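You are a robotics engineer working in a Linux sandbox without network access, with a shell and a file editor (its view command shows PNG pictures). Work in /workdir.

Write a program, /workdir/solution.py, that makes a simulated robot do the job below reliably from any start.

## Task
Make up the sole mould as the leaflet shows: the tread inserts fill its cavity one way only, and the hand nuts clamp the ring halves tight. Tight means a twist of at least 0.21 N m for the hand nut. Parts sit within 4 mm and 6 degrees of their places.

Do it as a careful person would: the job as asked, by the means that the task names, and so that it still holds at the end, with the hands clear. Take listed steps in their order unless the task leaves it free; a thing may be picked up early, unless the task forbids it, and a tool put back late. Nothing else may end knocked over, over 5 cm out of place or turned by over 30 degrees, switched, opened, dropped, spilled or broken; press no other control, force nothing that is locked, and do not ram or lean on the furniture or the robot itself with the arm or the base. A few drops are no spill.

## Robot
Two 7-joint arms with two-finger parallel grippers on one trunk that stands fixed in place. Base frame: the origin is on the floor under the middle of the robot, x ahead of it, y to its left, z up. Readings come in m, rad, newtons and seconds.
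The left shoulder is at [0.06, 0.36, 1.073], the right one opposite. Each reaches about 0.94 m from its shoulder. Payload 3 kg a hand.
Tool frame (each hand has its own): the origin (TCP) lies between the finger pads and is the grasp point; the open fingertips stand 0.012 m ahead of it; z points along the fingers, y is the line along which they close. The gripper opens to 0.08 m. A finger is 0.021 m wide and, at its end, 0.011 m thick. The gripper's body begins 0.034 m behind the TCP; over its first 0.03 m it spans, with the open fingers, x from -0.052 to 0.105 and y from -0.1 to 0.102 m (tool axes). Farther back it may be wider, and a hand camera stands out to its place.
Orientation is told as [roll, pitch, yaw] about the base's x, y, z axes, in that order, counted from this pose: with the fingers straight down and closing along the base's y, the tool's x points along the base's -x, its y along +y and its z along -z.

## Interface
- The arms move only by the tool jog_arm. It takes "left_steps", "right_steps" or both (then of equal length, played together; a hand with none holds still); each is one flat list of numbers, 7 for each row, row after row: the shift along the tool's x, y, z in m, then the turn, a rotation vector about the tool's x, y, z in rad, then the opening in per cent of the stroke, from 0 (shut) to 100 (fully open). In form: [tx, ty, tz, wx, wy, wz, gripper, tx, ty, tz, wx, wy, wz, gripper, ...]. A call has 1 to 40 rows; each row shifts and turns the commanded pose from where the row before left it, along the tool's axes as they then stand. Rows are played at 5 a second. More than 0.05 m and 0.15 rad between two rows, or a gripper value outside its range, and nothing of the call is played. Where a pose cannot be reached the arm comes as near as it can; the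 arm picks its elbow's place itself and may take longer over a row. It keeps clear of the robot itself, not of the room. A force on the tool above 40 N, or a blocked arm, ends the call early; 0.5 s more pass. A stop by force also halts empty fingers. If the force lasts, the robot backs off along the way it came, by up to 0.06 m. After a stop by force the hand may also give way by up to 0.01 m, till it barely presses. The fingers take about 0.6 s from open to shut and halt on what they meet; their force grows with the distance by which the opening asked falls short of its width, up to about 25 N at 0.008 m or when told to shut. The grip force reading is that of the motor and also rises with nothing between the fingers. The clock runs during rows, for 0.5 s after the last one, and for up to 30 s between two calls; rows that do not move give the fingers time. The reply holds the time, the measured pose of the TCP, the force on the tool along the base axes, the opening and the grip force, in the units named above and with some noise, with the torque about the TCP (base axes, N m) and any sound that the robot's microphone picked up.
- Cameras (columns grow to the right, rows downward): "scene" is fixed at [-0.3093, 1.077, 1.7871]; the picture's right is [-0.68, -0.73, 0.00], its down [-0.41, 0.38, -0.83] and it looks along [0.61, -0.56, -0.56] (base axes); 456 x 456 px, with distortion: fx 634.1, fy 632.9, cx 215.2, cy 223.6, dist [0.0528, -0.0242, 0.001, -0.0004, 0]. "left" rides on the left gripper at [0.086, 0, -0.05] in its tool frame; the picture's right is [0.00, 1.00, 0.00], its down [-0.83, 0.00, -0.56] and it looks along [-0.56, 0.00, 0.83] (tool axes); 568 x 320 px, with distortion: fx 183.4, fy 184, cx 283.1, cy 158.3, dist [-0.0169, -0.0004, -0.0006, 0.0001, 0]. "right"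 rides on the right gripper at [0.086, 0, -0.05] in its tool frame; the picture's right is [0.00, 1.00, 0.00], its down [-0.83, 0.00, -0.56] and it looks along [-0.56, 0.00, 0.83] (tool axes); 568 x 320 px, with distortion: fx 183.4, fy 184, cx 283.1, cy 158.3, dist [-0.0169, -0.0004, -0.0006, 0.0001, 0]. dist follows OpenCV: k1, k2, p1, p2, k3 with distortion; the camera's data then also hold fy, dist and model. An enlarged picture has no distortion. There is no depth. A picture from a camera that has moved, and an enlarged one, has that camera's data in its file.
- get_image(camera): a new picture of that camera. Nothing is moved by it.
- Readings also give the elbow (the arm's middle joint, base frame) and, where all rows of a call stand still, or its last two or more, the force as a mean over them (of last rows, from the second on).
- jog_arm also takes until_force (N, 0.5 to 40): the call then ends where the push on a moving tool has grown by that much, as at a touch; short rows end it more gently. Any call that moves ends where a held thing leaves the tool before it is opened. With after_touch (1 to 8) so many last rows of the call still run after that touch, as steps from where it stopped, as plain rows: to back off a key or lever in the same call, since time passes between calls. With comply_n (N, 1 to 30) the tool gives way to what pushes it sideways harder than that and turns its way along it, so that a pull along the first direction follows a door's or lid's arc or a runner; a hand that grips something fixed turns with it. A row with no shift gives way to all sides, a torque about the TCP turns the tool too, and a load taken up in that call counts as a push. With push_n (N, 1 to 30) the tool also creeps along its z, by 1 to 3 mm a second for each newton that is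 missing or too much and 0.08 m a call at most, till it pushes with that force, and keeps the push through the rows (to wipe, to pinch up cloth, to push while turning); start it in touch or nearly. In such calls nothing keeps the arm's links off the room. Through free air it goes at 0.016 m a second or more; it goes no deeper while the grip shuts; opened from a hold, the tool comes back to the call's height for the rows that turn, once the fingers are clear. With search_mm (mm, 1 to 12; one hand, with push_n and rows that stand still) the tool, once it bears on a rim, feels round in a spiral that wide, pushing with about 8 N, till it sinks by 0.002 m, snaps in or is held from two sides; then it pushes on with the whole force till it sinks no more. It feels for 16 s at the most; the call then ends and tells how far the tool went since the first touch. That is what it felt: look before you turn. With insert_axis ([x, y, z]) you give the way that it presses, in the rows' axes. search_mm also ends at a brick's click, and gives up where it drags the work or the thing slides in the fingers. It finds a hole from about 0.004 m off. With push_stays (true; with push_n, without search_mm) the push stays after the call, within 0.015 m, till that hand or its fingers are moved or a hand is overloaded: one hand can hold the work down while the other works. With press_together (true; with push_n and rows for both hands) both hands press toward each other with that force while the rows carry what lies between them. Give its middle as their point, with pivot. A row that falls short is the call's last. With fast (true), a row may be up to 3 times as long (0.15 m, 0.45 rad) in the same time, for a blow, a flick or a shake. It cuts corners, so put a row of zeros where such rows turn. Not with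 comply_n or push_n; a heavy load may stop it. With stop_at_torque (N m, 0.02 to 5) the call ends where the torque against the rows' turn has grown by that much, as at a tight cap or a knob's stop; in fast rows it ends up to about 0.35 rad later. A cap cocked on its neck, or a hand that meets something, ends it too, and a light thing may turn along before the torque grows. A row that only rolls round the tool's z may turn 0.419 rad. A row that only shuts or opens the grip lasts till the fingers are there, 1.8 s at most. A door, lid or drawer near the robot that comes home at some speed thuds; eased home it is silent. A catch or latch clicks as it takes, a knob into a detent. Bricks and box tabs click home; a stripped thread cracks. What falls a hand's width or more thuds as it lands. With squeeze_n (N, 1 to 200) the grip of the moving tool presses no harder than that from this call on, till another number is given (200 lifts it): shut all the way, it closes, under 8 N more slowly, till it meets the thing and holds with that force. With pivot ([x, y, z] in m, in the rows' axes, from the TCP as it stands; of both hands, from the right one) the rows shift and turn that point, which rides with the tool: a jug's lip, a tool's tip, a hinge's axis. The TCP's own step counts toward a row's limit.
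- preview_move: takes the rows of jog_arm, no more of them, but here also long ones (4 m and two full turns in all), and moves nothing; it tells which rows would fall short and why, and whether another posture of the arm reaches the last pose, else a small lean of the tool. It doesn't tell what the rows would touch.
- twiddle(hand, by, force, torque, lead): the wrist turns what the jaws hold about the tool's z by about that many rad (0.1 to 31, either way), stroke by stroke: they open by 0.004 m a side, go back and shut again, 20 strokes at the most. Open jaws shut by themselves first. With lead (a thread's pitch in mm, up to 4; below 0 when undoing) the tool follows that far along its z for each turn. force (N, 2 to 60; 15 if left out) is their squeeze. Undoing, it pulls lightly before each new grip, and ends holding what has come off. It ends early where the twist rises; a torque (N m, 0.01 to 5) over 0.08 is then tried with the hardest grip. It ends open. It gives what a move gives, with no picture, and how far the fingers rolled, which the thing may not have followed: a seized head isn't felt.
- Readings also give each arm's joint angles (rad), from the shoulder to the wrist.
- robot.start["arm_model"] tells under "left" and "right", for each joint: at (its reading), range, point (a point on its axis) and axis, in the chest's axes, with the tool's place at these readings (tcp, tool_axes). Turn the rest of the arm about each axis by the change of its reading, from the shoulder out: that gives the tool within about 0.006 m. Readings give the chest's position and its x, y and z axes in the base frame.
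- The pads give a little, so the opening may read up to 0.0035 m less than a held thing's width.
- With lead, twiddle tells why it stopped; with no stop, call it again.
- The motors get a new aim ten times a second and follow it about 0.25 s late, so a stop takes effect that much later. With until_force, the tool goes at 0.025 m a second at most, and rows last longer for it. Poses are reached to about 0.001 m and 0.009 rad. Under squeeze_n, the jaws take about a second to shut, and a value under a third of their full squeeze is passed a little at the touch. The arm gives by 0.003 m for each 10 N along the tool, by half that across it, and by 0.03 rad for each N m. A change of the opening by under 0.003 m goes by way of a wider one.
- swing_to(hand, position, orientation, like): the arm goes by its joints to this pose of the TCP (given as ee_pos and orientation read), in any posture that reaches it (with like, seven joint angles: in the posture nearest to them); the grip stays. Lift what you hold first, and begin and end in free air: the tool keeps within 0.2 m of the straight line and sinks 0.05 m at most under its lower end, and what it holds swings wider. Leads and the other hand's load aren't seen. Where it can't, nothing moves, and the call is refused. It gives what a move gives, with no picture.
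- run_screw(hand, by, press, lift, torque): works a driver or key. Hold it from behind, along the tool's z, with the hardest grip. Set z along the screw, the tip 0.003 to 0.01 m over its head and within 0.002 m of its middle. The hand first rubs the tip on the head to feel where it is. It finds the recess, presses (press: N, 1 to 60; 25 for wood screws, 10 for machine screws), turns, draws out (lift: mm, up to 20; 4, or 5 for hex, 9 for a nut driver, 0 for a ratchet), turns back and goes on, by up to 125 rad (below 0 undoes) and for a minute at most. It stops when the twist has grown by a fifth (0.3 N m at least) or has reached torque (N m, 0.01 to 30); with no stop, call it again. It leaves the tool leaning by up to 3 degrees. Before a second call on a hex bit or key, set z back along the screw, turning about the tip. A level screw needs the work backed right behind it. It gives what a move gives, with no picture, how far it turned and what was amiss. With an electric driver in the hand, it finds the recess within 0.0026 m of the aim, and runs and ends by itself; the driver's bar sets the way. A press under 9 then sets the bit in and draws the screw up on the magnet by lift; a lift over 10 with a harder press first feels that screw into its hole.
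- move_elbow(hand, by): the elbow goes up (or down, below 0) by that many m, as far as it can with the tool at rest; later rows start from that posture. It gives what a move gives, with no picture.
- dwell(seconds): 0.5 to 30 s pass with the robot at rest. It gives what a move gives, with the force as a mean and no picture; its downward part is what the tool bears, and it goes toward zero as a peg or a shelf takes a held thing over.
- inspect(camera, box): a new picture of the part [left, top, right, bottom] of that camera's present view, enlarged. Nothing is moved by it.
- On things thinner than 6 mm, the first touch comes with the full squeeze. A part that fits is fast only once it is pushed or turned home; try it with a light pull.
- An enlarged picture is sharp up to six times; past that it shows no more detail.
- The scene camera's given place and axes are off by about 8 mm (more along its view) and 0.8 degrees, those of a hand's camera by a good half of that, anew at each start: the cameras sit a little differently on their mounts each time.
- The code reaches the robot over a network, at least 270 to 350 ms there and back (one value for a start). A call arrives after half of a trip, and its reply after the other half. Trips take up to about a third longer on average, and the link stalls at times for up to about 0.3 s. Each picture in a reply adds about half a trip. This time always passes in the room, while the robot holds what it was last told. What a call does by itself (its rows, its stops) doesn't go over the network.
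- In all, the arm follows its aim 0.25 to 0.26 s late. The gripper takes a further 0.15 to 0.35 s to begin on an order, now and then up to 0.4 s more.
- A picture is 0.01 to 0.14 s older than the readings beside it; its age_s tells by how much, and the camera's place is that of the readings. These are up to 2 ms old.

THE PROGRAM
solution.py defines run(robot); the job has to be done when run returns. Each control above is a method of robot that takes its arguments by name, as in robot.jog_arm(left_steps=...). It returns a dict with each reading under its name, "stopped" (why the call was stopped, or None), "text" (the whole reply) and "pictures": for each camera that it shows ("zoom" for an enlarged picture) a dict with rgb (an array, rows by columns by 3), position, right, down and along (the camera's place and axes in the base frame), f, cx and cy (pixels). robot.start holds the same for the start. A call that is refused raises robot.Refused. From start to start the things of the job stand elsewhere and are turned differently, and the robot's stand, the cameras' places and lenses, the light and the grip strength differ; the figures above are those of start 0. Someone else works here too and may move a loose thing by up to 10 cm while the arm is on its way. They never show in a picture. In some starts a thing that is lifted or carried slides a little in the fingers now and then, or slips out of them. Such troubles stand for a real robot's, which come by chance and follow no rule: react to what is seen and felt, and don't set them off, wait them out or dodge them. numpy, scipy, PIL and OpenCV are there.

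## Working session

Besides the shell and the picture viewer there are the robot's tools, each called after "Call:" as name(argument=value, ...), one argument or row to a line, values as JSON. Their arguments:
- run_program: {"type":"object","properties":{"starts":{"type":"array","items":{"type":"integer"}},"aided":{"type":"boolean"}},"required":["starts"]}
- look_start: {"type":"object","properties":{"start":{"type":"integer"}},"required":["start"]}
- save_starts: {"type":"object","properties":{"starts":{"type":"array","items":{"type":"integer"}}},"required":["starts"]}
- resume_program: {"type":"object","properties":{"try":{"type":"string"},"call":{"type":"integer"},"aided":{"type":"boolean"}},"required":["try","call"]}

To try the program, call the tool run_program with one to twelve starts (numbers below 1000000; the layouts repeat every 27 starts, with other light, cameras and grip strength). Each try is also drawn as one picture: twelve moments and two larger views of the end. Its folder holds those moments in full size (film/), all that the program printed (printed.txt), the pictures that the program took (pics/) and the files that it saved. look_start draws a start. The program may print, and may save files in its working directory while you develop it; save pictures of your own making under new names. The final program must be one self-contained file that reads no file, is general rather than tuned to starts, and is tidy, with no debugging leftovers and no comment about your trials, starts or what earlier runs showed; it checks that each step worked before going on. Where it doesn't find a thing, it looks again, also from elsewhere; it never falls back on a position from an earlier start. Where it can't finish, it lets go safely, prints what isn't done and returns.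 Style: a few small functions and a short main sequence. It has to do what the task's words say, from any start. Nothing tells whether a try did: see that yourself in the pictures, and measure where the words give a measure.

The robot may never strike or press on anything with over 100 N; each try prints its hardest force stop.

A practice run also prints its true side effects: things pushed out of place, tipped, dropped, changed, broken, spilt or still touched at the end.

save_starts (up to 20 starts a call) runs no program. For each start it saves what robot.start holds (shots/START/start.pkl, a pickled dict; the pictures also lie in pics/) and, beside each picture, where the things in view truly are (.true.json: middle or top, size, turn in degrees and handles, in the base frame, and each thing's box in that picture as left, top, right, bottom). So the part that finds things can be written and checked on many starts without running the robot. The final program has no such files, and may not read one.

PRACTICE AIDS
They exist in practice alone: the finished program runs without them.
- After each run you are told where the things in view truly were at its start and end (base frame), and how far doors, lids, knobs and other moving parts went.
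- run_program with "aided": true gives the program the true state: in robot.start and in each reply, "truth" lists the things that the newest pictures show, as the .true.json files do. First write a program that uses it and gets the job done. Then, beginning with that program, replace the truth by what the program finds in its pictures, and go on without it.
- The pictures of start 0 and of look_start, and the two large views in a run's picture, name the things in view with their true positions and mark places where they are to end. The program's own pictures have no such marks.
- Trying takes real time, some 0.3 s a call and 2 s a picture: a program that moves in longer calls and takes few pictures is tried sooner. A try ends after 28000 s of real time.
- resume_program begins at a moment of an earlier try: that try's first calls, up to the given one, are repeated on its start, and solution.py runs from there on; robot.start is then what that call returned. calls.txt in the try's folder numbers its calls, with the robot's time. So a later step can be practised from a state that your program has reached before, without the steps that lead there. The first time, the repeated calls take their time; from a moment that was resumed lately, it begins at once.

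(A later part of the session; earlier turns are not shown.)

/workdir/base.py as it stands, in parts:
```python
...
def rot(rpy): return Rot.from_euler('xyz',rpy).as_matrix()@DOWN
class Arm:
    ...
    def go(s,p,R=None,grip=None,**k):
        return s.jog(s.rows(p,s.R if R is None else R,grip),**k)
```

```bash
cd /workdir; cat runs/003_start1/printed.txt | head -60; ls runs/003_start1/pics; cat > mont.py <<'E'
import sys,numpy as np
from PIL import Image,ImageDraw
out,cols,scale=sys.argv[1],int(sys.argv[2]),float(sys.argv[3]); fs=sys.argv[4:]
ims=[Image.open(f).convert('RGB') for f in fs]
ims=[i.resize((int(i.width*scale),int(i.height*scale)),Image.LANCZOS) for i in ims]
w=max(i.width for i in ims);h=max(i.height for i in ims)
M=Image.new('RGB',(w*cols,h*((len(ims)+cols-1)//cols)))
for k,i in enumerate(ims):
    ImageDraw.Draw(i).text((3,3),fs[k].split('/')[-1],fill=(255,255,0)); M.paste(i,(k%cols*w,k//cols*h))
M.save(out)
E
python3 mont.py pics/a.png 2 1.4 runs/003_start1/pics/0{03,14,16}_right.png runs/003_start1/pics/018_left.png; python3 mont.py pics/b.png 3 0.9 runs/003_start1/pics/*zoom.png
```

```text
time_s: 5.0
left_ee_pos: [0.5494, 0.5007, 1.0999]
left_orientation: [0.002, 0.0, 0.0]
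left_contact_force: [0.2, 0.3, -0.1]
left_ft_torque: [0.01, 0.03, -0.02]
left_gripper_width: 0.0797
left_finger_force: 0.1
left_joint angles: [-0.077, -0.136, -0.194, 2.147, -0.03, 1.127, -0.255]
left_elbow: [0.0959, 0.3791, 1.401]
right_ee_pos: [0.8067, 0.0444, 1.0065]
right_orientation: [0.0, -0.294, -0.001]
right_contact_force: [0.0, -0.2, 0.9]
right_ft_torque: [0.0, 0.01, 0.04]
right_gripper_width: 0.08
right_finger_force: 0.1
right_joint angles: [0.515, 1.175, 0.045, 0.443, -0.197, 1.272, 0.564]
right_elbow: [0.3406, -0.1997, 1.117]
right hand out of reach, approached as far as the arm can: row 8 (row 8: the arm is stretched; short by 0.019 m and 0.017 rad)
right joints allow a turn about the tool's z of: [1.571, -4.189]
chest position: [-0.0015, 0.0002, 1.0732]
chest axes: [[1.0, 0.0, 0.0], [0.0, 1.0, 0.0], [0.0, 0.0, 1.0]] dict_keys([])
time_s: 11.8
left_ee_pos: [0.5515, 0.5003, 1.0998]
left_orientation: [0.002, 0.0, 0.0]
left_contact_force: [-0.6, -0.7, -0.1]
left_ft_torque: [-0.02, 0.03, 0.0]
left_gripper_width: 0.0797
left_finger_force: 0.1
left_joint angles: [-0.077, -0.136, -0.194, 2.149, -0.03, 1.127, -0.255]
left_elbow: [0.0959, 0.3791, 1.401]
right_ee_pos: [0.6712, -0.0364, 0.9627]
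right_orientation: [0.006, 0.452, 0.001]
right_contact_force: [-0.2, -1.1, -0.5]
right_ft_torque: [0.02, 0.01, 0.02]
right_gripper_width: 0.08
right_finger_force: 0.1
right_joint angles: [0.323, 0.918, 0.202, 0.918, 0.047, 1.717, 0.476]
right_elbow: [0.3387, -0.251, 1.2009]
right joints allow a turn about the tool's z of: [1.745, -4.363]
chest position: [-0.0014, 0.0001, 1.0732]
chest axes: [[1.0, -0.0001, -0.0001], [0.0001, 1.0, 0.0001], [0.0001, -0.0001, 1.0]]
time_s: 14.6
left_ee_pos: [0.5514, 0.5006, 1.0998]
left_orientation: [0.002, 0.0, 0.0]
left_contact_force: [-0.6, 0.0, -0.4]
left_ft_torque: [-0.02, 0.06, 0.0]
left_gripper_width: 0.0797
left_finger_force: 0.1
left_joint angles: [-0.077, -0.136, -0.194, 2.147, -0.03, 1.129, -0.255]
left_elbow: [0.0959, 0.3791, 1.401]
right_ee_pos: [0.6465, -0.3462, 0.8953]
right_orientation: [0.007, 0.452, 0.002]
right_contact_force: [-0.8, -0.1, 0.3]
right_ft_torque: [-0.04, 0.02, 0.02]
right_gripper_width: 0.08
right_finger_force: 0.0
right_joint angles: [-0.035, 0.588, 0.063, 1.641, -0.017, 1.365, 0.033]
right_elbow: [0.3027, -0.3651, 1.288]
right joints allow a turn about the tool's z of: [2.618, -4.189]
chest position: [-0.0016, 0.0005, 1.0732]
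000_left.json
000_left.png
000_right.json
000_right.png
000_scene.json
000_scene.png
003_right.json
003_right.png
005_zoom.json
005_zoom.png
006_zoom.json
006_zoom.png
007_zoom.json
007_zoom.png
008_zoom.json
008_zoom.png
009_zoom.json
009_zoom.png
010_zoom.json
010_zoom.png
011_zoom.json
011_zoom.png
012_zoom.json
012_zoom.png
013_zoom.json
013_zoom.png
016_right.json
016_right.png
018_right.json
018_right.png
021_left.json
021_left.pngTraceback (most recent call last):
  File "/workdir/mont.py", line 4, in <module>
    ims=[Image.open(f).convert('RGB') for f in fs]
         ~~~~~~~~~~^^^
    fp = builtins.open(filename, "rb")
FileNotFoundError: [Errno 2] No such file or directory: 'runs/003_start1/pics/014_right.png'
```

View /workdir/pics/a.png

```text
The path /workdir/pics/a.png does not exist. Please provide a valid path.
```

```bash
cd /workdir; python3 mont.py pics/a.png 2 1.4 runs/003_start1/pics/0{03,16,18}_right.png runs/003_start1/pics/021_left.png; python3 mont.py pics/b.png 3 0.9 runs/003_start1/pics/*zoom.png
```

```text
(no output)
```

View /workdir/pics/a.png

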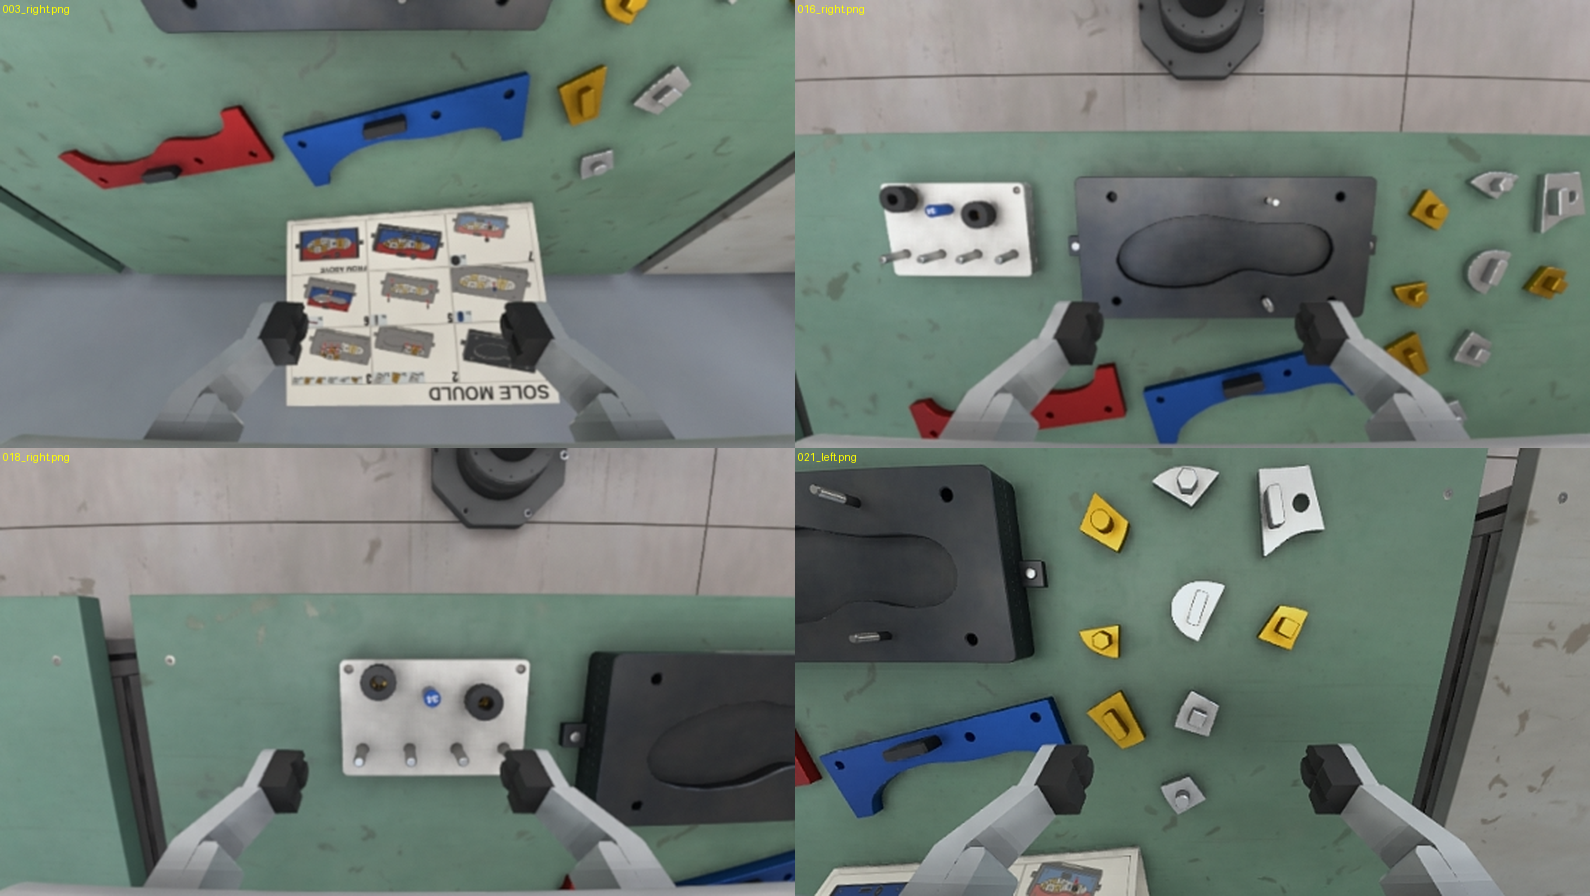

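View /workdir/pics/b.png

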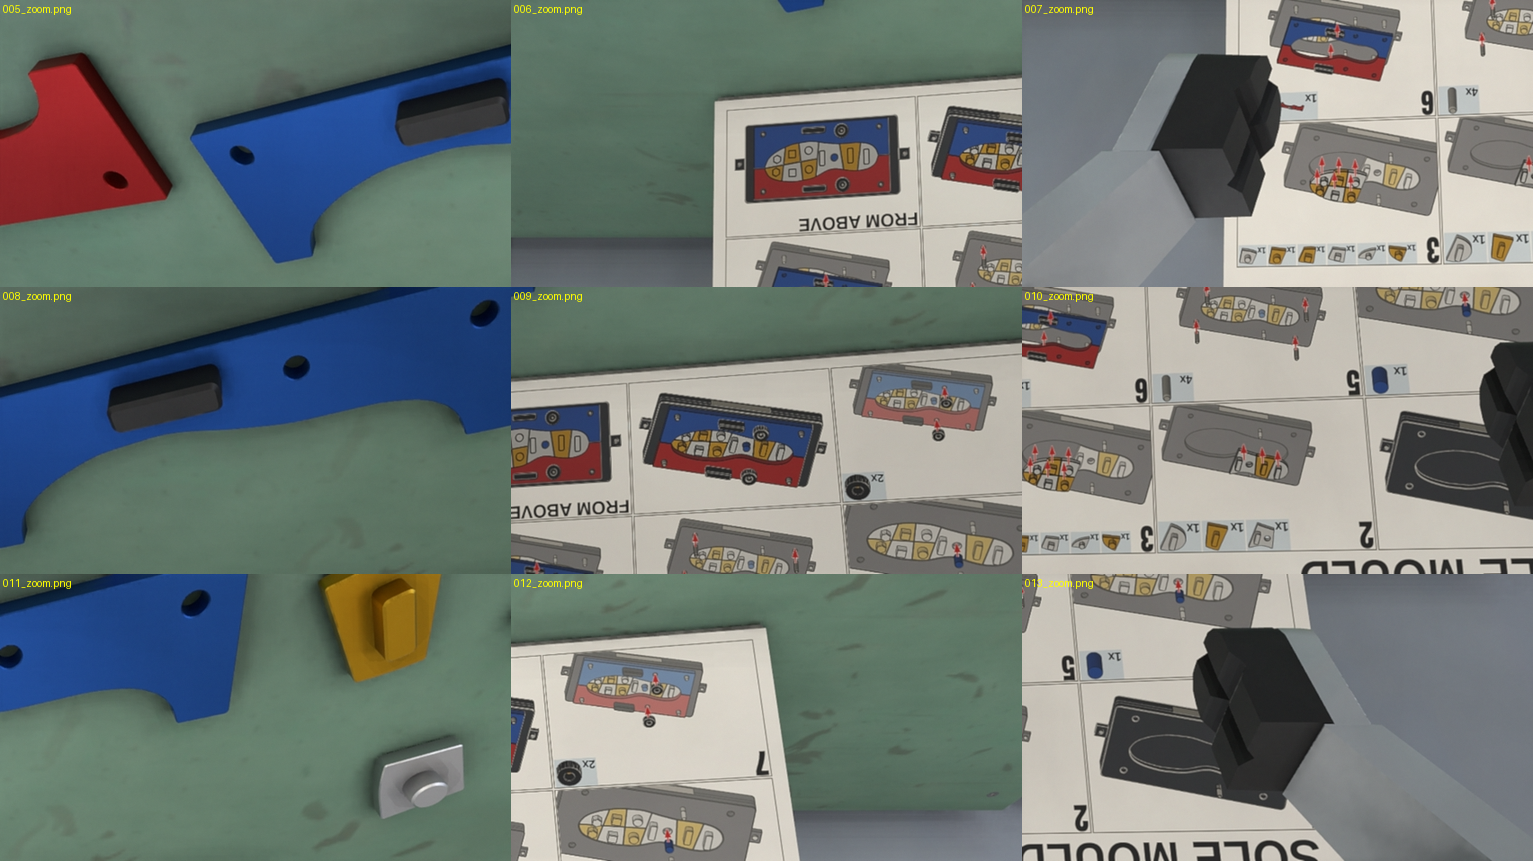

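```bash
cd /workdir; cat base.py > solution.py; cat >> solution.py <<'E'
def proj(pic,P):
    d=np.array(P)-pic['position']; z=d@pic['along']
    return np.array([pic['cx']+pic['f']*(d@pic['right'])/z, pic['cy']+pic['f']*(d@pic['down'])/z])
def run(robot):
    L,R=Arm(robot,'left'),Arm(robot,'right')
    r=L.go([0.85,0.12,1.08],rot([0,-1.0,0])); print(r['text'])
    robot.get_image(camera='left')
    for y in (20,65,110,155):
      for x in (200,280):
        robot.inspect(camera='left', box=[x,y,x+90,y+50])
E
cat > runlog.txt <<'E'
E
```

```text
(no output)
```

Call:
run_program(
  starts=[1],
)

```text
start 1: the program ran to its end; ended at 7 s after 10 calls; force stops 0; side effects: none; picture: runs/004_start1/film.png
truly, at the start (base frame, m): heel tip insert middle [0.722, 0.331, 0.75], turned 72.0 degrees; heel insert middle [0.843, 0.251, 0.75], turned -58.0 degrees; waist insert middle [0.634, 0.417, 0.75], turned -77.0 degrees; size plug middle [0.645, -0.32, 0.767], turned -83.0 degrees; ball insert middle [0.931, 0.32, 0.75], turned 28.0 degrees; ball insert middle [0.648, 0.25, 0.75], turned -35.0 degrees; tread insert middle [0.739, 0.42, 0.75], turned -116.0 degrees; tread insert middle [0.833, 0.336, 0.75], turned 157.0 degrees; toe insert middle [0.61, 0.324, 0.75], turned -126.0 degrees; toe insert middle [0.755, 0.238, 0.75], turned -88.0 degrees; guide pillar middle [0.698, -0.249, 0.763], turned -90.0 degrees; guide pillar middle [0.698, -0.293, 0.763], turned -90.0 degrees; guide pillar middle [0.698, -0.337, 0.763], turned -90.0 degrees; guide pillar middle [0.698, -0.381, 0.763], turned -90.0 degrees; ring half middle [0.892, 0.049, 0.755], turned -76.0 degrees; ring half middle [0.912, -0.276, 0.755], turned -80.0 degrees
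truly, at the end (base frame, m): heel tip insert middle [0.722, 0.331, 0.75], turned 72.0 degrees; heel insert middle [0.843, 0.251, 0.75], turned -58.0 degrees; waist insert middle [0.634, 0.417, 0.75], turned -77.0 degrees; size plug middle [0.645, -0.32, 0.767], turned -83.0 degrees; ball insert middle [0.931, 0.32, 0.75], turned 28.0 degrees; ball insert middle [0.648, 0.25, 0.75], turned -35.0 degrees; tread insert middle [0.739, 0.42, 0.75], turned -116.0 degrees; tread insert middle [0.833, 0.336, 0.75], turned 157.0 degrees; toe insert middle [0.61, 0.324, 0.75], turned -126.0 degrees; toe insert middle [0.755, 0.238, 0.75], turned -88.0 degrees; guide pillar middle [0.698, -0.249, 0.763], turned -90.0 degrees; guide pillar middle [0.698, -0.293, 0.763], turned -90.0 degrees; guide pillar middle [0.698, -0.337, 0.763], turned -90.0 degrees; guide pillar middle [0.698, -0.381, 0.763], turned -90.0 degrees; ring half middle [0.892, 0.049, 0.755], turned -76.0 degrees; ring half middle [0.912, -0.276, 0.755], turned -80.0 degrees
time_s: 3.2
left_ee_pos: [0.8497, 0.1213, 1.0818]
left_orientation: [-0.001, -0.997, 0.001]
left_contact_force: [-0.5, 0.0, -0.2]
left_ft_torque: [-0.03, 0.0, 0.0]
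left_gripper_width: 0.0797
left_finger_force: 0.2
left_joint angles: [0.567, 0.628, -0.405, 1.527, -0.747, 0.094, 1.068]
left_elbow: [0.2886, 0.2532, 1.2834]
right_ee_pos: [0.5748, -0.145, 1.0291]
right_orientation: [-0.001, 0.001, 0.001]
right_contact_force: [0.8, 0.0, -0.8]
right_ft_torque: [0.01, 0.01, 0.01]
right_gripper_width: 0.08
right_finger_force: 0.0
right_joint angles: [0.309, 0.073, 0.089, 2.087, -0.007, 0.981, 0.401]
right_elbow: [0.1552, -0.322, 1.3816]
left joints allow a turn about the tool's z of: [4.887, -2.094]
chest position: [-0.0015, 0.0002, 1.0732]
chest axes: [[1.0, 0.0, 0.0], [0.0, 1.0, 0.0], [0.0, 0.0, 1.0]]
```

```bash
cd /workdir; python3 mont.py pics/b.png 2 1.3 runs/004_start1/pics/002_left.png runs/004_start1/pics/*zoom.png; python3 -c "
from PIL import Image
i=Image.open('pics/b.png');i.rotate(180).save('pics/b.png')"
```

```text
(no output)
```

View /workdir/pics/b.png

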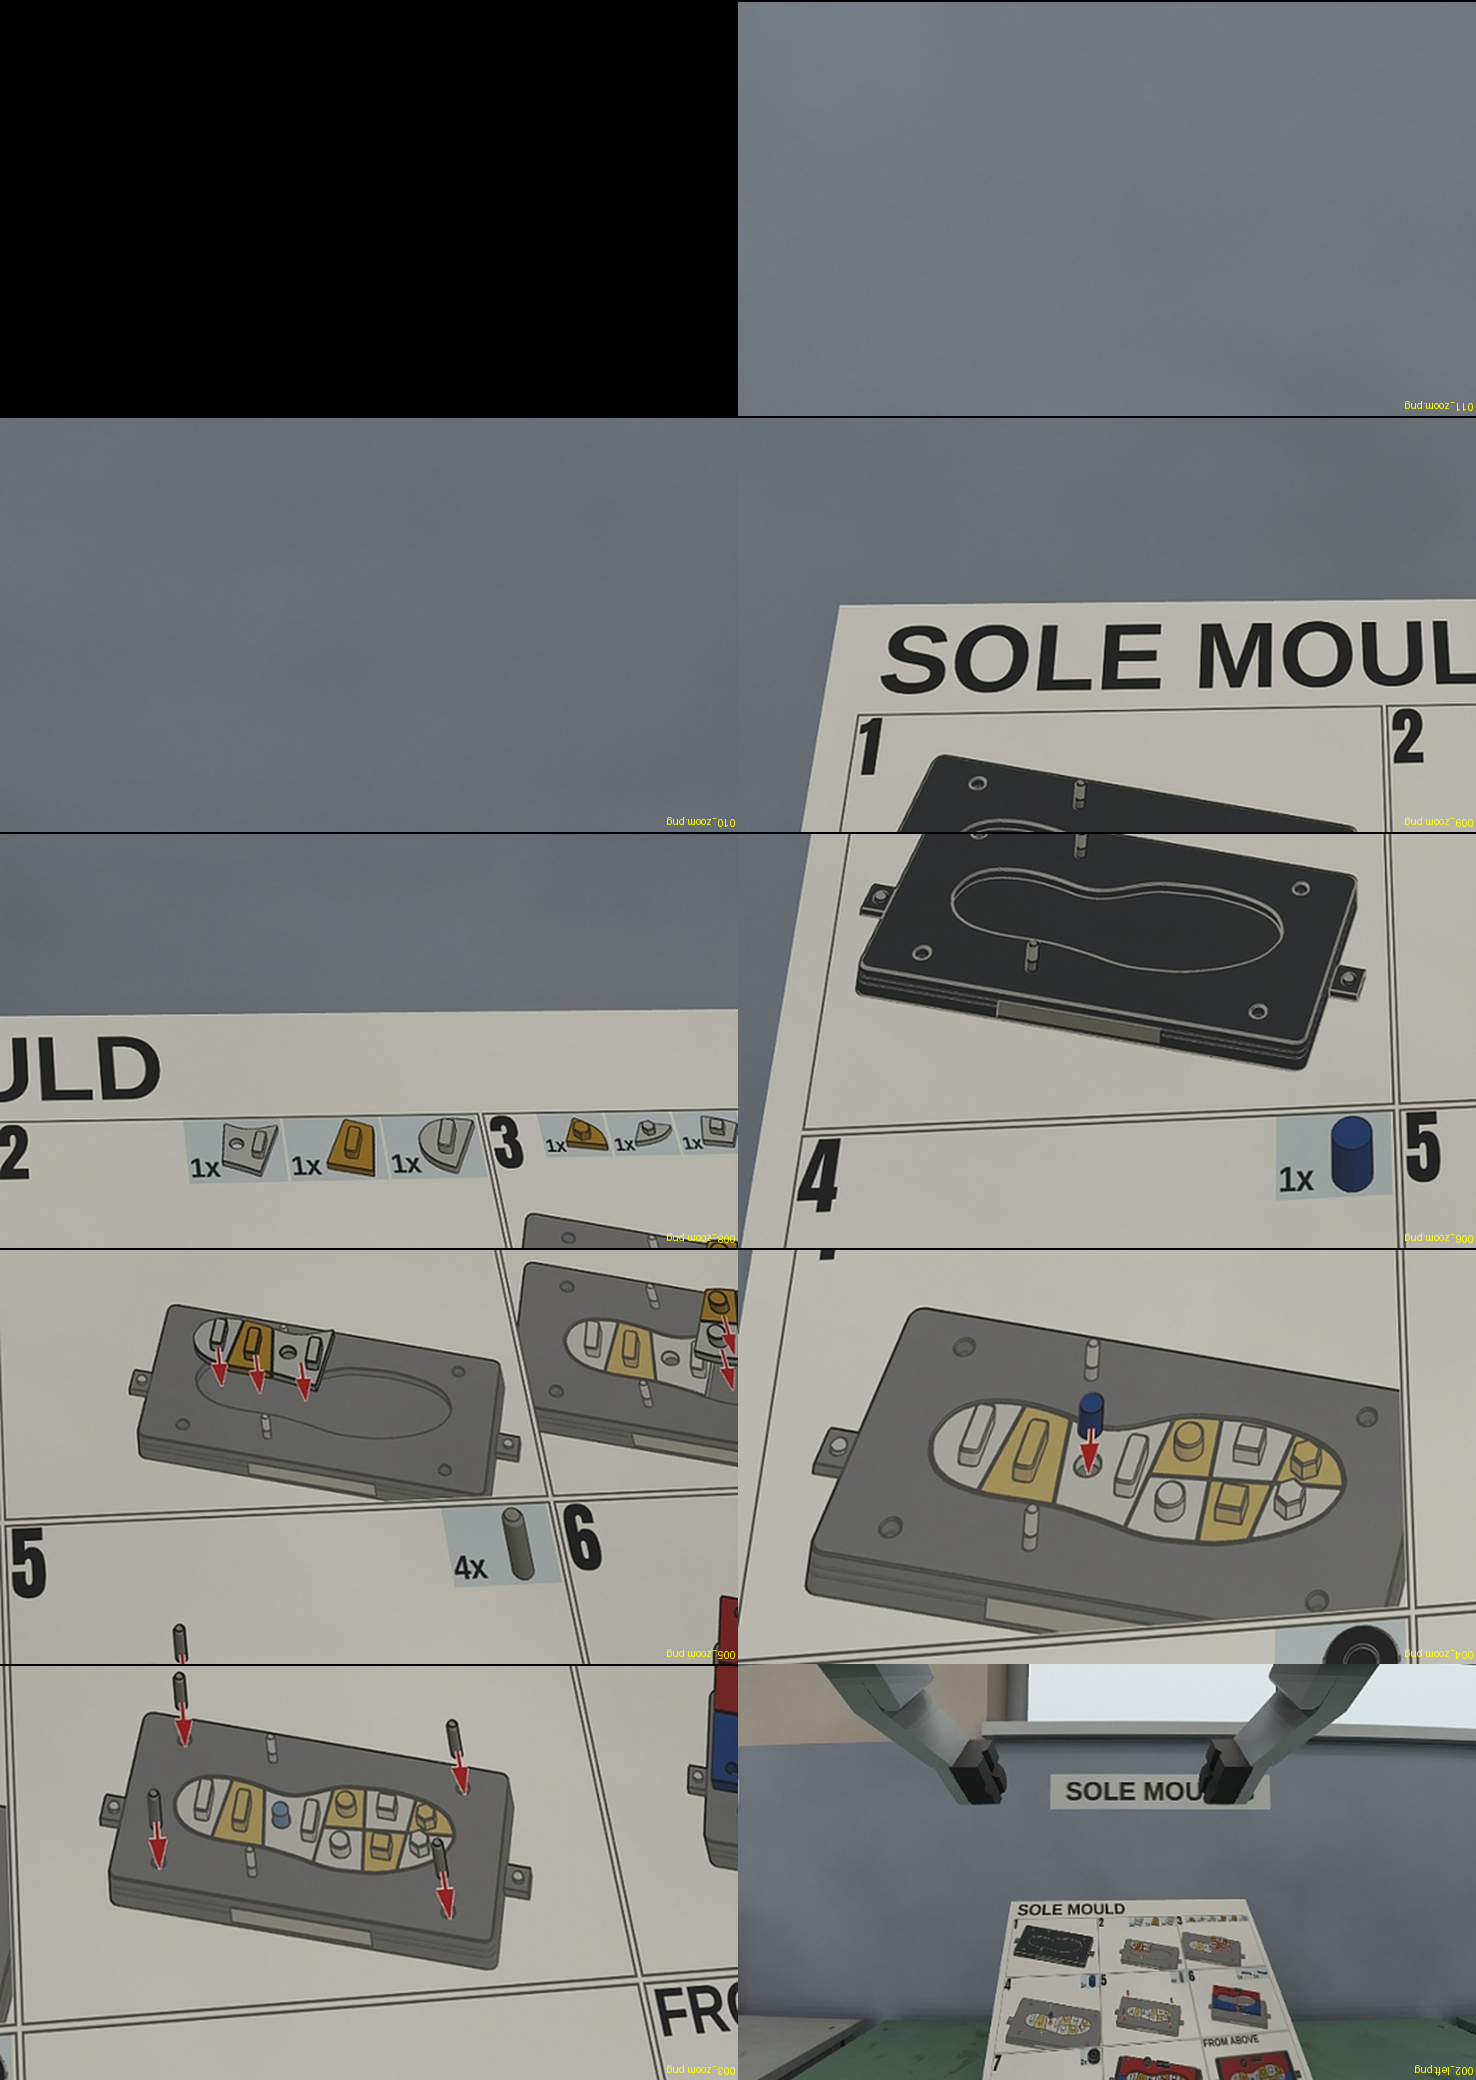

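```bash
cd /workdir; cat base.py > solution.py; cat >> solution.py <<'E'
def run(robot):
    L,R=Arm(robot,'left'),Arm(robot,'right')
    r=L.go([0.85,0.09,1.03],rot([0,-0.55,0])); print(r['text'])
    robot.get_image(camera='left')
    for y in (45,90,135):
      for x in (160,220,280):
        robot.inspect(camera='left', box=[x,y,x+90,y+50])
E
```

```text
(no output)
```

Call:
run_program(
  starts=[1],
)

```text
start 1: the program ran to its end; ended at 7 s after 11 calls; force stops 0; side effects: none; picture: runs/005_start1/film.png
truly, at the start (base frame, m): heel tip insert middle [0.722, 0.331, 0.75], turned 72.0 degrees; heel insert middle [0.843, 0.251, 0.75], turned -58.0 degrees; waist insert middle [0.634, 0.417, 0.75], turned -77.0 degrees; size plug middle [0.645, -0.32, 0.767], turned -83.0 degrees; ball insert middle [0.931, 0.32, 0.75], turned 28.0 degrees; ball insert middle [0.648, 0.25, 0.75], turned -35.0 degrees; tread insert middle [0.739, 0.42, 0.75], turned -116.0 degrees; tread insert middle [0.833, 0.336, 0.75], turned 157.0 degrees; toe insert middle [0.61, 0.324, 0.75], turned -126.0 degrees; toe insert middle [0.755, 0.238, 0.75], turned -88.0 degrees; guide pillar middle [0.698, -0.249, 0.763], turned -90.0 degrees; guide pillar middle [0.698, -0.293, 0.763], turned -90.0 degrees; guide pillar middle [0.698, -0.337, 0.763], turned -90.0 degrees; guide pillar middle [0.698, -0.381, 0.763], turned -90.0 degrees; ring half middle [0.892, 0.049, 0.755], turned -76.0 degrees; ring half middle [0.912, -0.276, 0.755], turned -80.0 degrees
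truly, at the end (base frame, m): heel tip insert middle [0.722, 0.331, 0.75], turned 72.0 degrees; heel insert middle [0.843, 0.251, 0.75], turned -58.0 degrees; waist insert middle [0.634, 0.417, 0.75], turned -77.0 degrees; size plug middle [0.645, -0.32, 0.767], turned -83.0 degrees; ball insert middle [0.931, 0.32, 0.75], turned 28.0 degrees; ball insert middle [0.648, 0.25, 0.75], turned -35.0 degrees; tread insert middle [0.739, 0.42, 0.75], turned -116.0 degrees; tread insert middle [0.833, 0.336, 0.75], turned 157.0 degrees; toe insert middle [0.61, 0.324, 0.75], turned -126.0 degrees; toe insert middle [0.755, 0.238, 0.75], turned -88.0 degrees; guide pillar middle [0.698, -0.249, 0.763], turned -90.0 degrees; guide pillar middle [0.698, -0.293, 0.763], turned -90.0 degrees; guide pillar middle [0.698, -0.337, 0.763], turned -90.0 degrees; guide pillar middle [0.698, -0.381, 0.763], turned -90.0 degrees; ring half middle [0.892, 0.049, 0.755], turned -76.0 degrees; ring half middle [0.912, -0.276, 0.755], turned -80.0 degrees
time_s: 2.6
left_ee_pos: [0.8481, 0.0905, 1.0321]
left_orientation: [-0.001, -0.548, 0.001]
left_contact_force: [-0.6, 0.2, 0.9]
left_ft_torque: [-0.05, 0.03, 0.0]
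left_gripper_width: 0.0797
left_finger_force: 0.2
left_joint angles: [0.365, 0.735, -0.023, 1.26, -0.276, 0.648, 0.532]
left_elbow: [0.3186, 0.2622, 1.2514]
right_ee_pos: [0.5745, -0.1451, 1.0293]
right_orientation: [-0.001, 0.001, 0.001]
right_contact_force: [0.6, 0.1, -0.6]
right_ft_torque: [0.0, -0.01, 0.01]
right_gripper_width: 0.08
right_finger_force: 0.0
right_joint angles: [0.309, 0.072, 0.089, 2.089, -0.007, 0.981, 0.401]
right_elbow: [0.1552, -0.322, 1.3816]
left joints allow a turn about the tool's z of: [4.363, -1.92]
chest position: [-0.0018, 0.0003, 1.0732]
chest axes: [[1.0, -0.0001, 0.0003], [0.0001, 1.0, -0.0001], [-0.0003, 0.0001, 1.0]]
```

```bash
cd /workdir; python3 mont.py pics/b.png 3 1 runs/005_start1/pics/*zoom.png runs/005_start1/pics/002_left.png ; python3 -c "
from PIL import Image
i=Image.open('pics/b.png');i.rotate(180).save('pics/b.png')"
```

```text
(no output)
```

View /workdir/pics/b.png

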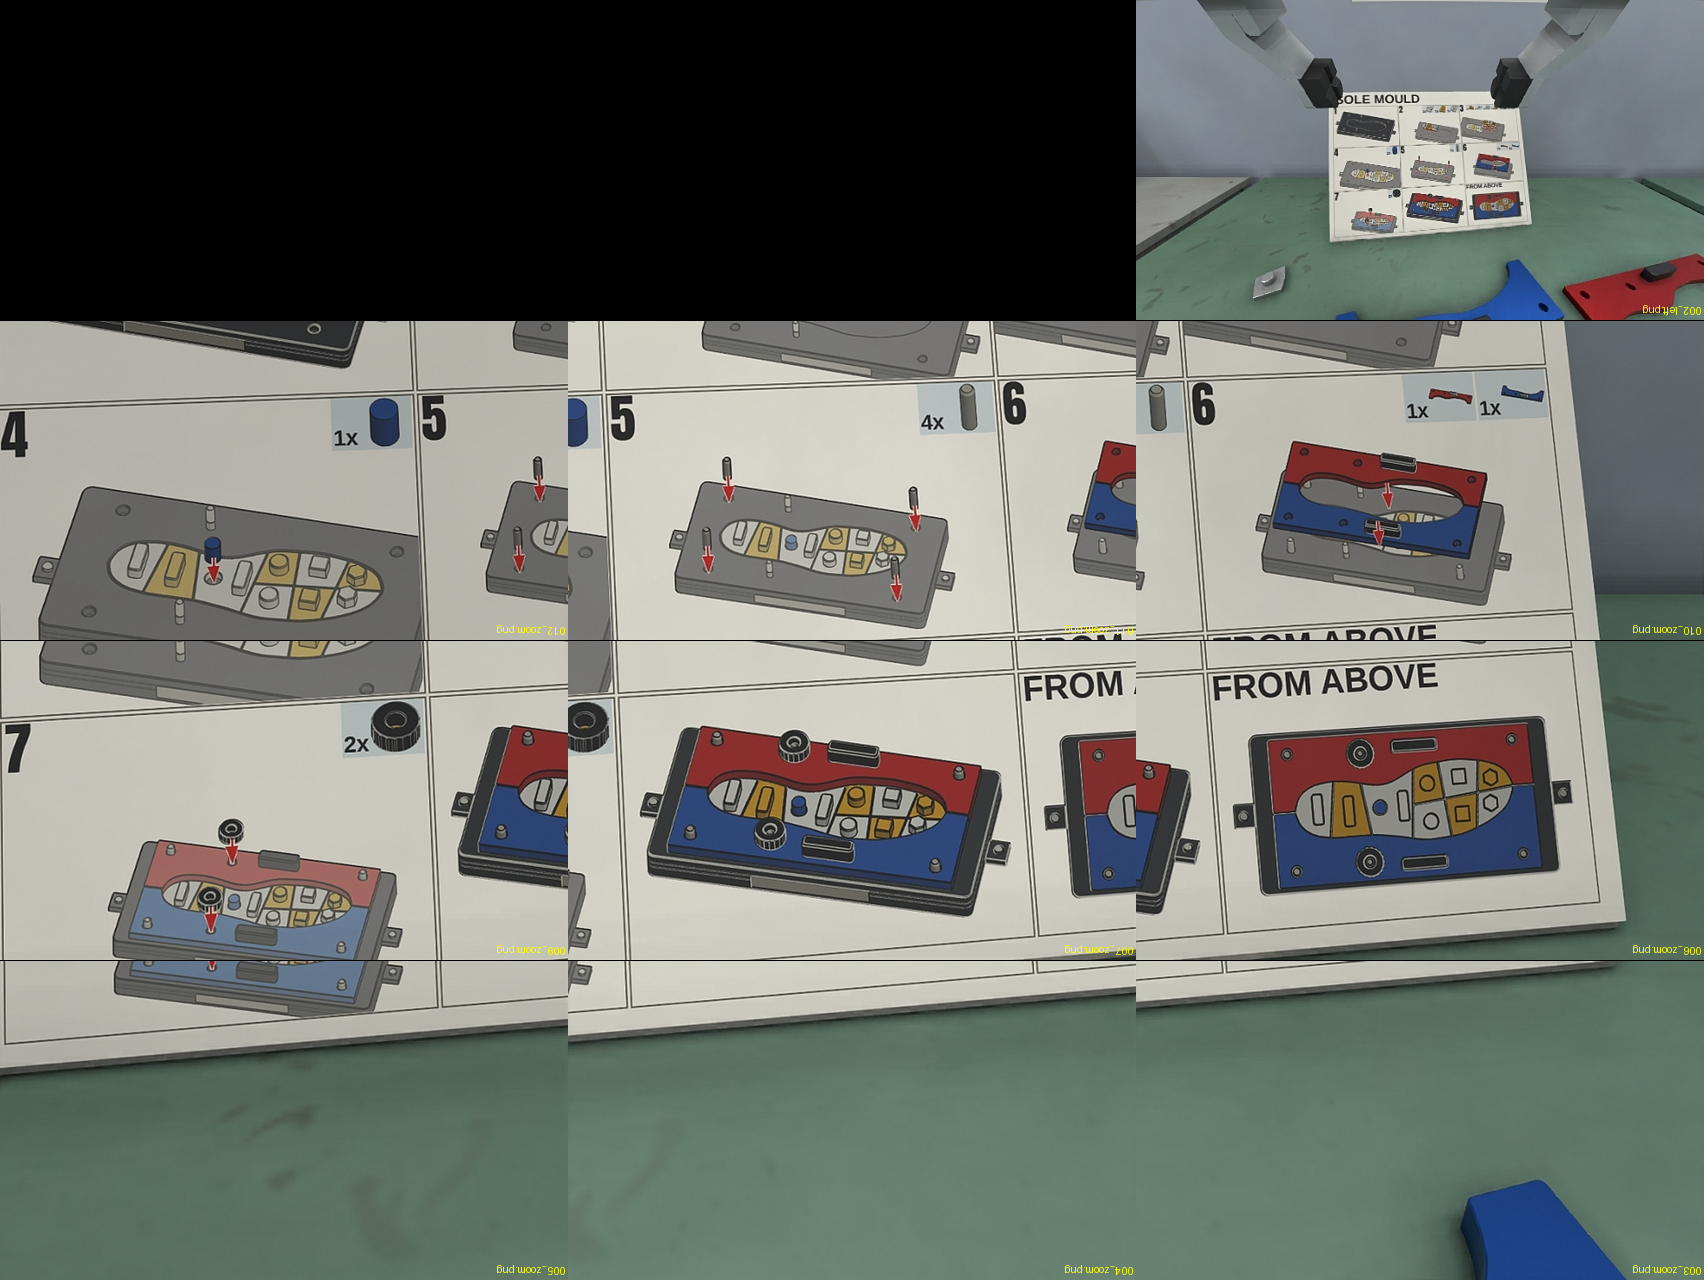

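```bash
cd /workdir; cat > truth.py <<'E'
import json,glob,pickle,numpy as np
KEY={(0.044,0.059):'heel_tip',(0.044,0.06):'heel',(0.058,0.072):'waist',(0.014,0.014):'plug',(0.042,0.041):'ball_near',(0.035,0.043):'ball_far',(0.036,0.044):'tread_near',(0.044,0.04):'tread_far',(0.045,0.041):'toe_near',(0.04,0.033):'toe_far',(0.29,0.087):'blue',(0.29,0.076):'red'}
def truth(i):
    th={}
    for c in ['scene','left','right']:
        for t in json.load(open(f'shots/{i}/pics/000_{c}.true.json'))['things']:
            k=KEY.get(tuple(t['size'][:2]),t['name']+str(t['centre'][1]))
            th[k]=t
    return th
if __name__=='__main__':
    T=[truth(i) for i in range(20)]
    print(sorted({k for t in T for k in t}))
    for k in KEY.values():
        print(k,' '.join('(%d %d %d)'%(t[k]['centre'][0]*1000,t[k]['centre'][1]*1000,t[k]['yaw']) if k in t else '-' for t in T))
E
python3 truth.py
```

```text
['ball_far', 'ball_near', 'blue', 'guide pillar-0.249', 'guide pillar-0.293', 'guide pillar-0.337', 'guide pillar-0.381', 'heel', 'heel_tip', 'plug', 'red', 'toe_far', 'toe_near', 'tread_far', 'tread_near', 'waist']
heel_tip (723 326 70) (722 331 72) (723 326 70) (729 318 93) (717 328 90) (726 351 71) (718 310 77) (725 320 68) (720 315 72) (717 308 69) (724 327 76) (720 326 78) (726 261 86) (723 326 70) (723 326 70) (722 302 74) (717 310 76) (723 326 70) (723 326 70) (719 332 101)
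heel (836 246 -92) (843 251 -58) (795 249 -82) (802 223 -82) (833 239 -75) (811 111 -88) (822 245 -95) (890 232 -95) (865 249 -42) (810 261 -97) (796 245 -70) (802 253 -84) (859 250 -88) (798 173 -67) (846 240 -93) (805 253 -90) (801 222 -74) (810 258 -77) (860 246 -49) (797 249 -76)
waist (630 423 -62) (634 417 -77) (637 413 -65) (626 451 -69) (658 418 -65) (634 440 -70) (647 451 -52) (634 408 -66) (629 412 -76) (647 442 -84) (644 442 -75) (625 424 -65) (633 448 -63) (641 422 -60) (637 454 -55) (633 426 -54) (649 413 -70) (648 416 -34) (651 424 -47) (638 451 -92)
plug (638 -312 -89) (645 -320 -83) (649 -324 -92) (642 -307 -104) (662 -328 -88) (648 -309 -73) (664 -312 -100) (638 -314 -88) (645 -315 -90) (654 -314 -84) (649 -302 -78) (663 -316 -84) (655 -315 -98) (645 -315 -90) (652 -323 -88) (645 -315 -90) (652 -326 -83) (645 -315 -90) (648 -314 -109) (655 -317 -86)
ball_near (883 420 -22) (931 320 28) (866 396 8) (805 451 8) (877 384 23) (857 394 -4) (839 386 -9) (829 427 10) (863 408 -21) (854 400 -3) (906 275 -2) (814 426 -8) (908 372 -9) (934 395 -11) (829 400 18) (847 443 -18) (817 411 -7) (850 359 10) (915 378 5) (821 405 18)
ball_far (616 189 -26) (648 250 -35) (605 222 -2) (629 205 -9) (609 195 -39) (616 201 -11) (629 189 -37) (601 187 -14) (635 231 -39) (609 197 -14) (611 254 -20) (639 227 -3) (611 197 -10) (648 246 -8) (629 214 -22) (626 227 13) (630 228 -49) (635 244 -26) (656 248 -8) (615 194 -13)
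tread_near (731 419 -89) (739 420 -116) (729 423 -96) (734 422 -99) (745 391 -90) (733 436 -96) (734 391 -85) (737 446 -71) (729 425 -124) (729 393 -83) (728 416 -95) (742 415 -93) (723 430 -90) (728 423 -94) (737 403 -85) (726 429 -102) (735 400 -90) (734 453 -108) (741 444 -94) (726 443 -86)
tread_far (880 341 128) (833 336 157) (888 255 -167) (810 292 177) (798 322 155) (751 272 169) (903 330 -180) (808 274 158) (820 339 160) (806 333 165) (864 338 -165) (824 340 166) (821 343 166) (901 294 144) (836 319 127) (813 332 175) (836 337 168) (938 285 134) (820 334 154) (858 325 148)
toe_near (637 267 -120) (610 324 -126) (610 293 -126) (610 288 -135) (640 305 -132) (641 303 -99) (622 319 -148) (616 313 -107) (622 311 -137) (746 195 -90) (624 329 -150) (636 321 -130) (706 348 -150) (642 334 -102) (604 343 -134) (605 334 -128) (637 325 -123) (642 326 -131) (634 332 -144) (632 349 -137)
toe_far (761 198 -126) (755 238 -88) (725 247 -106) (700 232 -110) (758 254 -98) (822 217 -75) (713 234 -105) (720 234 -95) (765 235 -93) (806 189 -105) (704 234 -108) (697 235 -120) (738 189 -84) (742 253 -106) (749 251 -75) (721 227 -103) (694 242 -104) (699 256 -97) (784 239 -107) (685 248 -127)
blue (889 39 -89) (892 49 -76) (845 54 -76) (905 126 -91) (891 35 -98) (911 74 -92) (895 46 -110) (838 39 -89) (892 40 -83) (928 115 -91) (881 40 -82) (883 44 -118) (881 45 -70) (906 61 -87) (837 46 -89) (914 151 -96) (913 149 -85) (900 57 -98) (867 33 -92) (847 49 -103)
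red (824 -286 -93) (912 -276 -80) (863 -300 -105) (878 -198 -78) (871 -294 -101) (911 -267 -81) (829 -330 -104) (839 -314 -91) (855 -318 -99) (882 -259 -109) (767 -332 -90) (795 -311 -88) (858 -288 -82) (829 -328 -85) (864 -270 -101) (902 -289 -93) (814 -210 -94) (869 -311 -118) (801 -292 -97) (848 -303 -106)
```

```bash
cd /workdir; cat > base.py <<'E'
import numpy as np, cv2, pickle
from scipy.spatial.transform import Rotation as Rot
DOWN=np.diag([-1.,1.,-1.])
def rot(rpy): return Rot.from_euler('xyz',rpy).as_matrix()@DOWN
def att(yaw,lean=(0,0)):
    return Rot.from_rotvec([lean[1],-lean[0],0]).as_matrix()@rot([0,0,yaw])
def proj(pic,P):
    d=np.array(P)-pic['position']; z=d@pic['along']
    return np.array([pic['cx']+pic['f']*(d@pic['right'])/z, pic['cy']+pic['f']*(d@pic['down'])/z]).T
CAM=np.array([0.086,0,-0.05])
LOG=[]
class Arm:
    def __init__(s,robot,side):
        s.robot,s.side=robot,side; s.take(robot.start); s.p,s.R=s.pos.copy(),s.Rm.copy(); s.grip=100.; s.yaw=0.; s.lean=np.zeros(2)
    def take(s,r):
        s.r=r; s.pos=np.array(r[s.side+'_ee_pos']); s.Rm=rot(r[s.side+'_orientation'])
        s.force=np.array(r[s.side+'_contact_force']); s.width=r[s.side+'_gripper_width']
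        for l in r['text'].split('\n'):
            if 'reach' in l or 'stop' in l or 'sound' in l: print('!!',l)
        return r
    def rows(s,p,yaw=None,lean=None,grip=None,step=0.04,turn=0.13):
        grip=s.grip if grip is None else grip
        yaw=s.yaw if yaw is None else yaw; lean=s.lean if lean is None else np.array(lean,float)
        d=np.array(p)-s.p
        n=int(max(1,np.ceil(np.linalg.norm(d)/step),np.ceil(np.hypot(yaw-s.yaw,np.linalg.norm(lean-s.lean))/turn)))
        out=[]
        for i in range(1,n+1):
            R=att(s.yaw+(yaw-s.yaw)*i/n,s.lean+(lean-s.lean)*i/n)
            out.append([*(s.R.T@d/n),*Rot.from_matrix(s.R.T@R).as_rotvec(),grip]); s.R=R
        s.p=np.array(p,float); s.grip=grip; s.yaw=yaw; s.lean=lean
        return out
    def jog(s,rows,**k):
        for i in range(0,len(rows),40):
            r=s.take(s.robot.jog_arm(**{s.side+'_steps':[float(v) for row in rows[i:i+40] for v in row]},**k))
        if 'out of reach' in r['text'] or r['stopped']: s.p,s.R=s.pos.copy(),s.Rm.copy()
        return r
    def go(s,p,yaw=None,lean=None,grip=None,**k):
        return s.jog(s.rows(p,yaw,lean,grip),**k)
    def aim(s,target,dist,yaw,lean,up=0.2):
        R=att(yaw,lean); d=R@np.array([-np.sin(0.597-up),0,np.cos(0.597-up)])
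        s.go(np.array(target)-d*dist-R@CAM,yaw,lean); s.robot.dwell(seconds=0.5)
    def shot(s,tag,P=None,half=0.05):
        if P is None: r=s.robot.get_image(camera=s.side); pic=r['pictures'][s.side]
        else:
            R=s.R; c=dict(position=s.p+R@CAM,right=R[:,1],down=R@[-0.827,0,-0.562],along=R@[-0.562,0,0.827],f=183.4,cx=283.1,cy=158.3)
            u,v=proj(c,P); h=half*183.4/((np.array(P)-c['position'])@c['along'])
            r=s.robot.inspect(camera=s.side,box=[int(max(0,u-h*1.77)),int(max(0,v-h)),int(min(568,u+h*1.77)),int(min(320,v+h))]); pic=r['pictures']['zoom']
        LOG.append(dict(tag=tag,side=s.side,pic=pic,cmd=(s.p.copy(),s.R.copy()),r={k:v for k,v in r.items() if k!='pictures'}))
        return pic
def dump(): pickle.dump(LOG,open('log.pkl','wb'))
E
cat base.py > solution.py; cat >> solution.py <<'E'
def run(robot):
    L,R=Arm(robot,'left'),Arm(robot,'right')
    np.set_printoptions(precision=4,suppress=True)
    for i in range(3):
        p=L.shot('rest'); print(p['position'],p['along'],p['right'],LOG[-1]['r'].get('left_ee_pos'),p['age_s'])
    R.go([0.55,-0.4,1.05])
    M=np.array([0.70,0.0,0.77])
    for yaw,lean in [(0,(-0.35,0)),(0,(0,0)),(0.9,(0,0)),(1.57,(0,-0.2)),(-0.9,(0,0)),(-1.57,(0,0.3)),(-2.4,(0.2,0)),(-3.14,(0.4,0)),(-3.14,(0.1,0))]:
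        L.aim(M,0.25,yaw,lean)
        p=L.shot('mould'); print(yaw,lean,L.p,p['position']-L.R@CAM-L.p,np.array(LOG[-1]['r'].get('left_ee_pos',[0,0,0]))-L.p,Rot.from_matrix(np.array([p['right'],p['down'],p['along']]).T@np.linalg.inv(L.R@np.array([[0,1,0],[-0.827,0,-0.562],[-0.562,0,0.827]]).T)).as_rotvec())
        for dy in (-0.1,0.1): p=L.shot('mouldz',M+[0,dy,0],0.085 if abs(np.sin(yaw))>0.5 else 0.09); print('   ',p['position']-L.R@CAM-L.p)
    dump()
E
```

```text
(no output)
```

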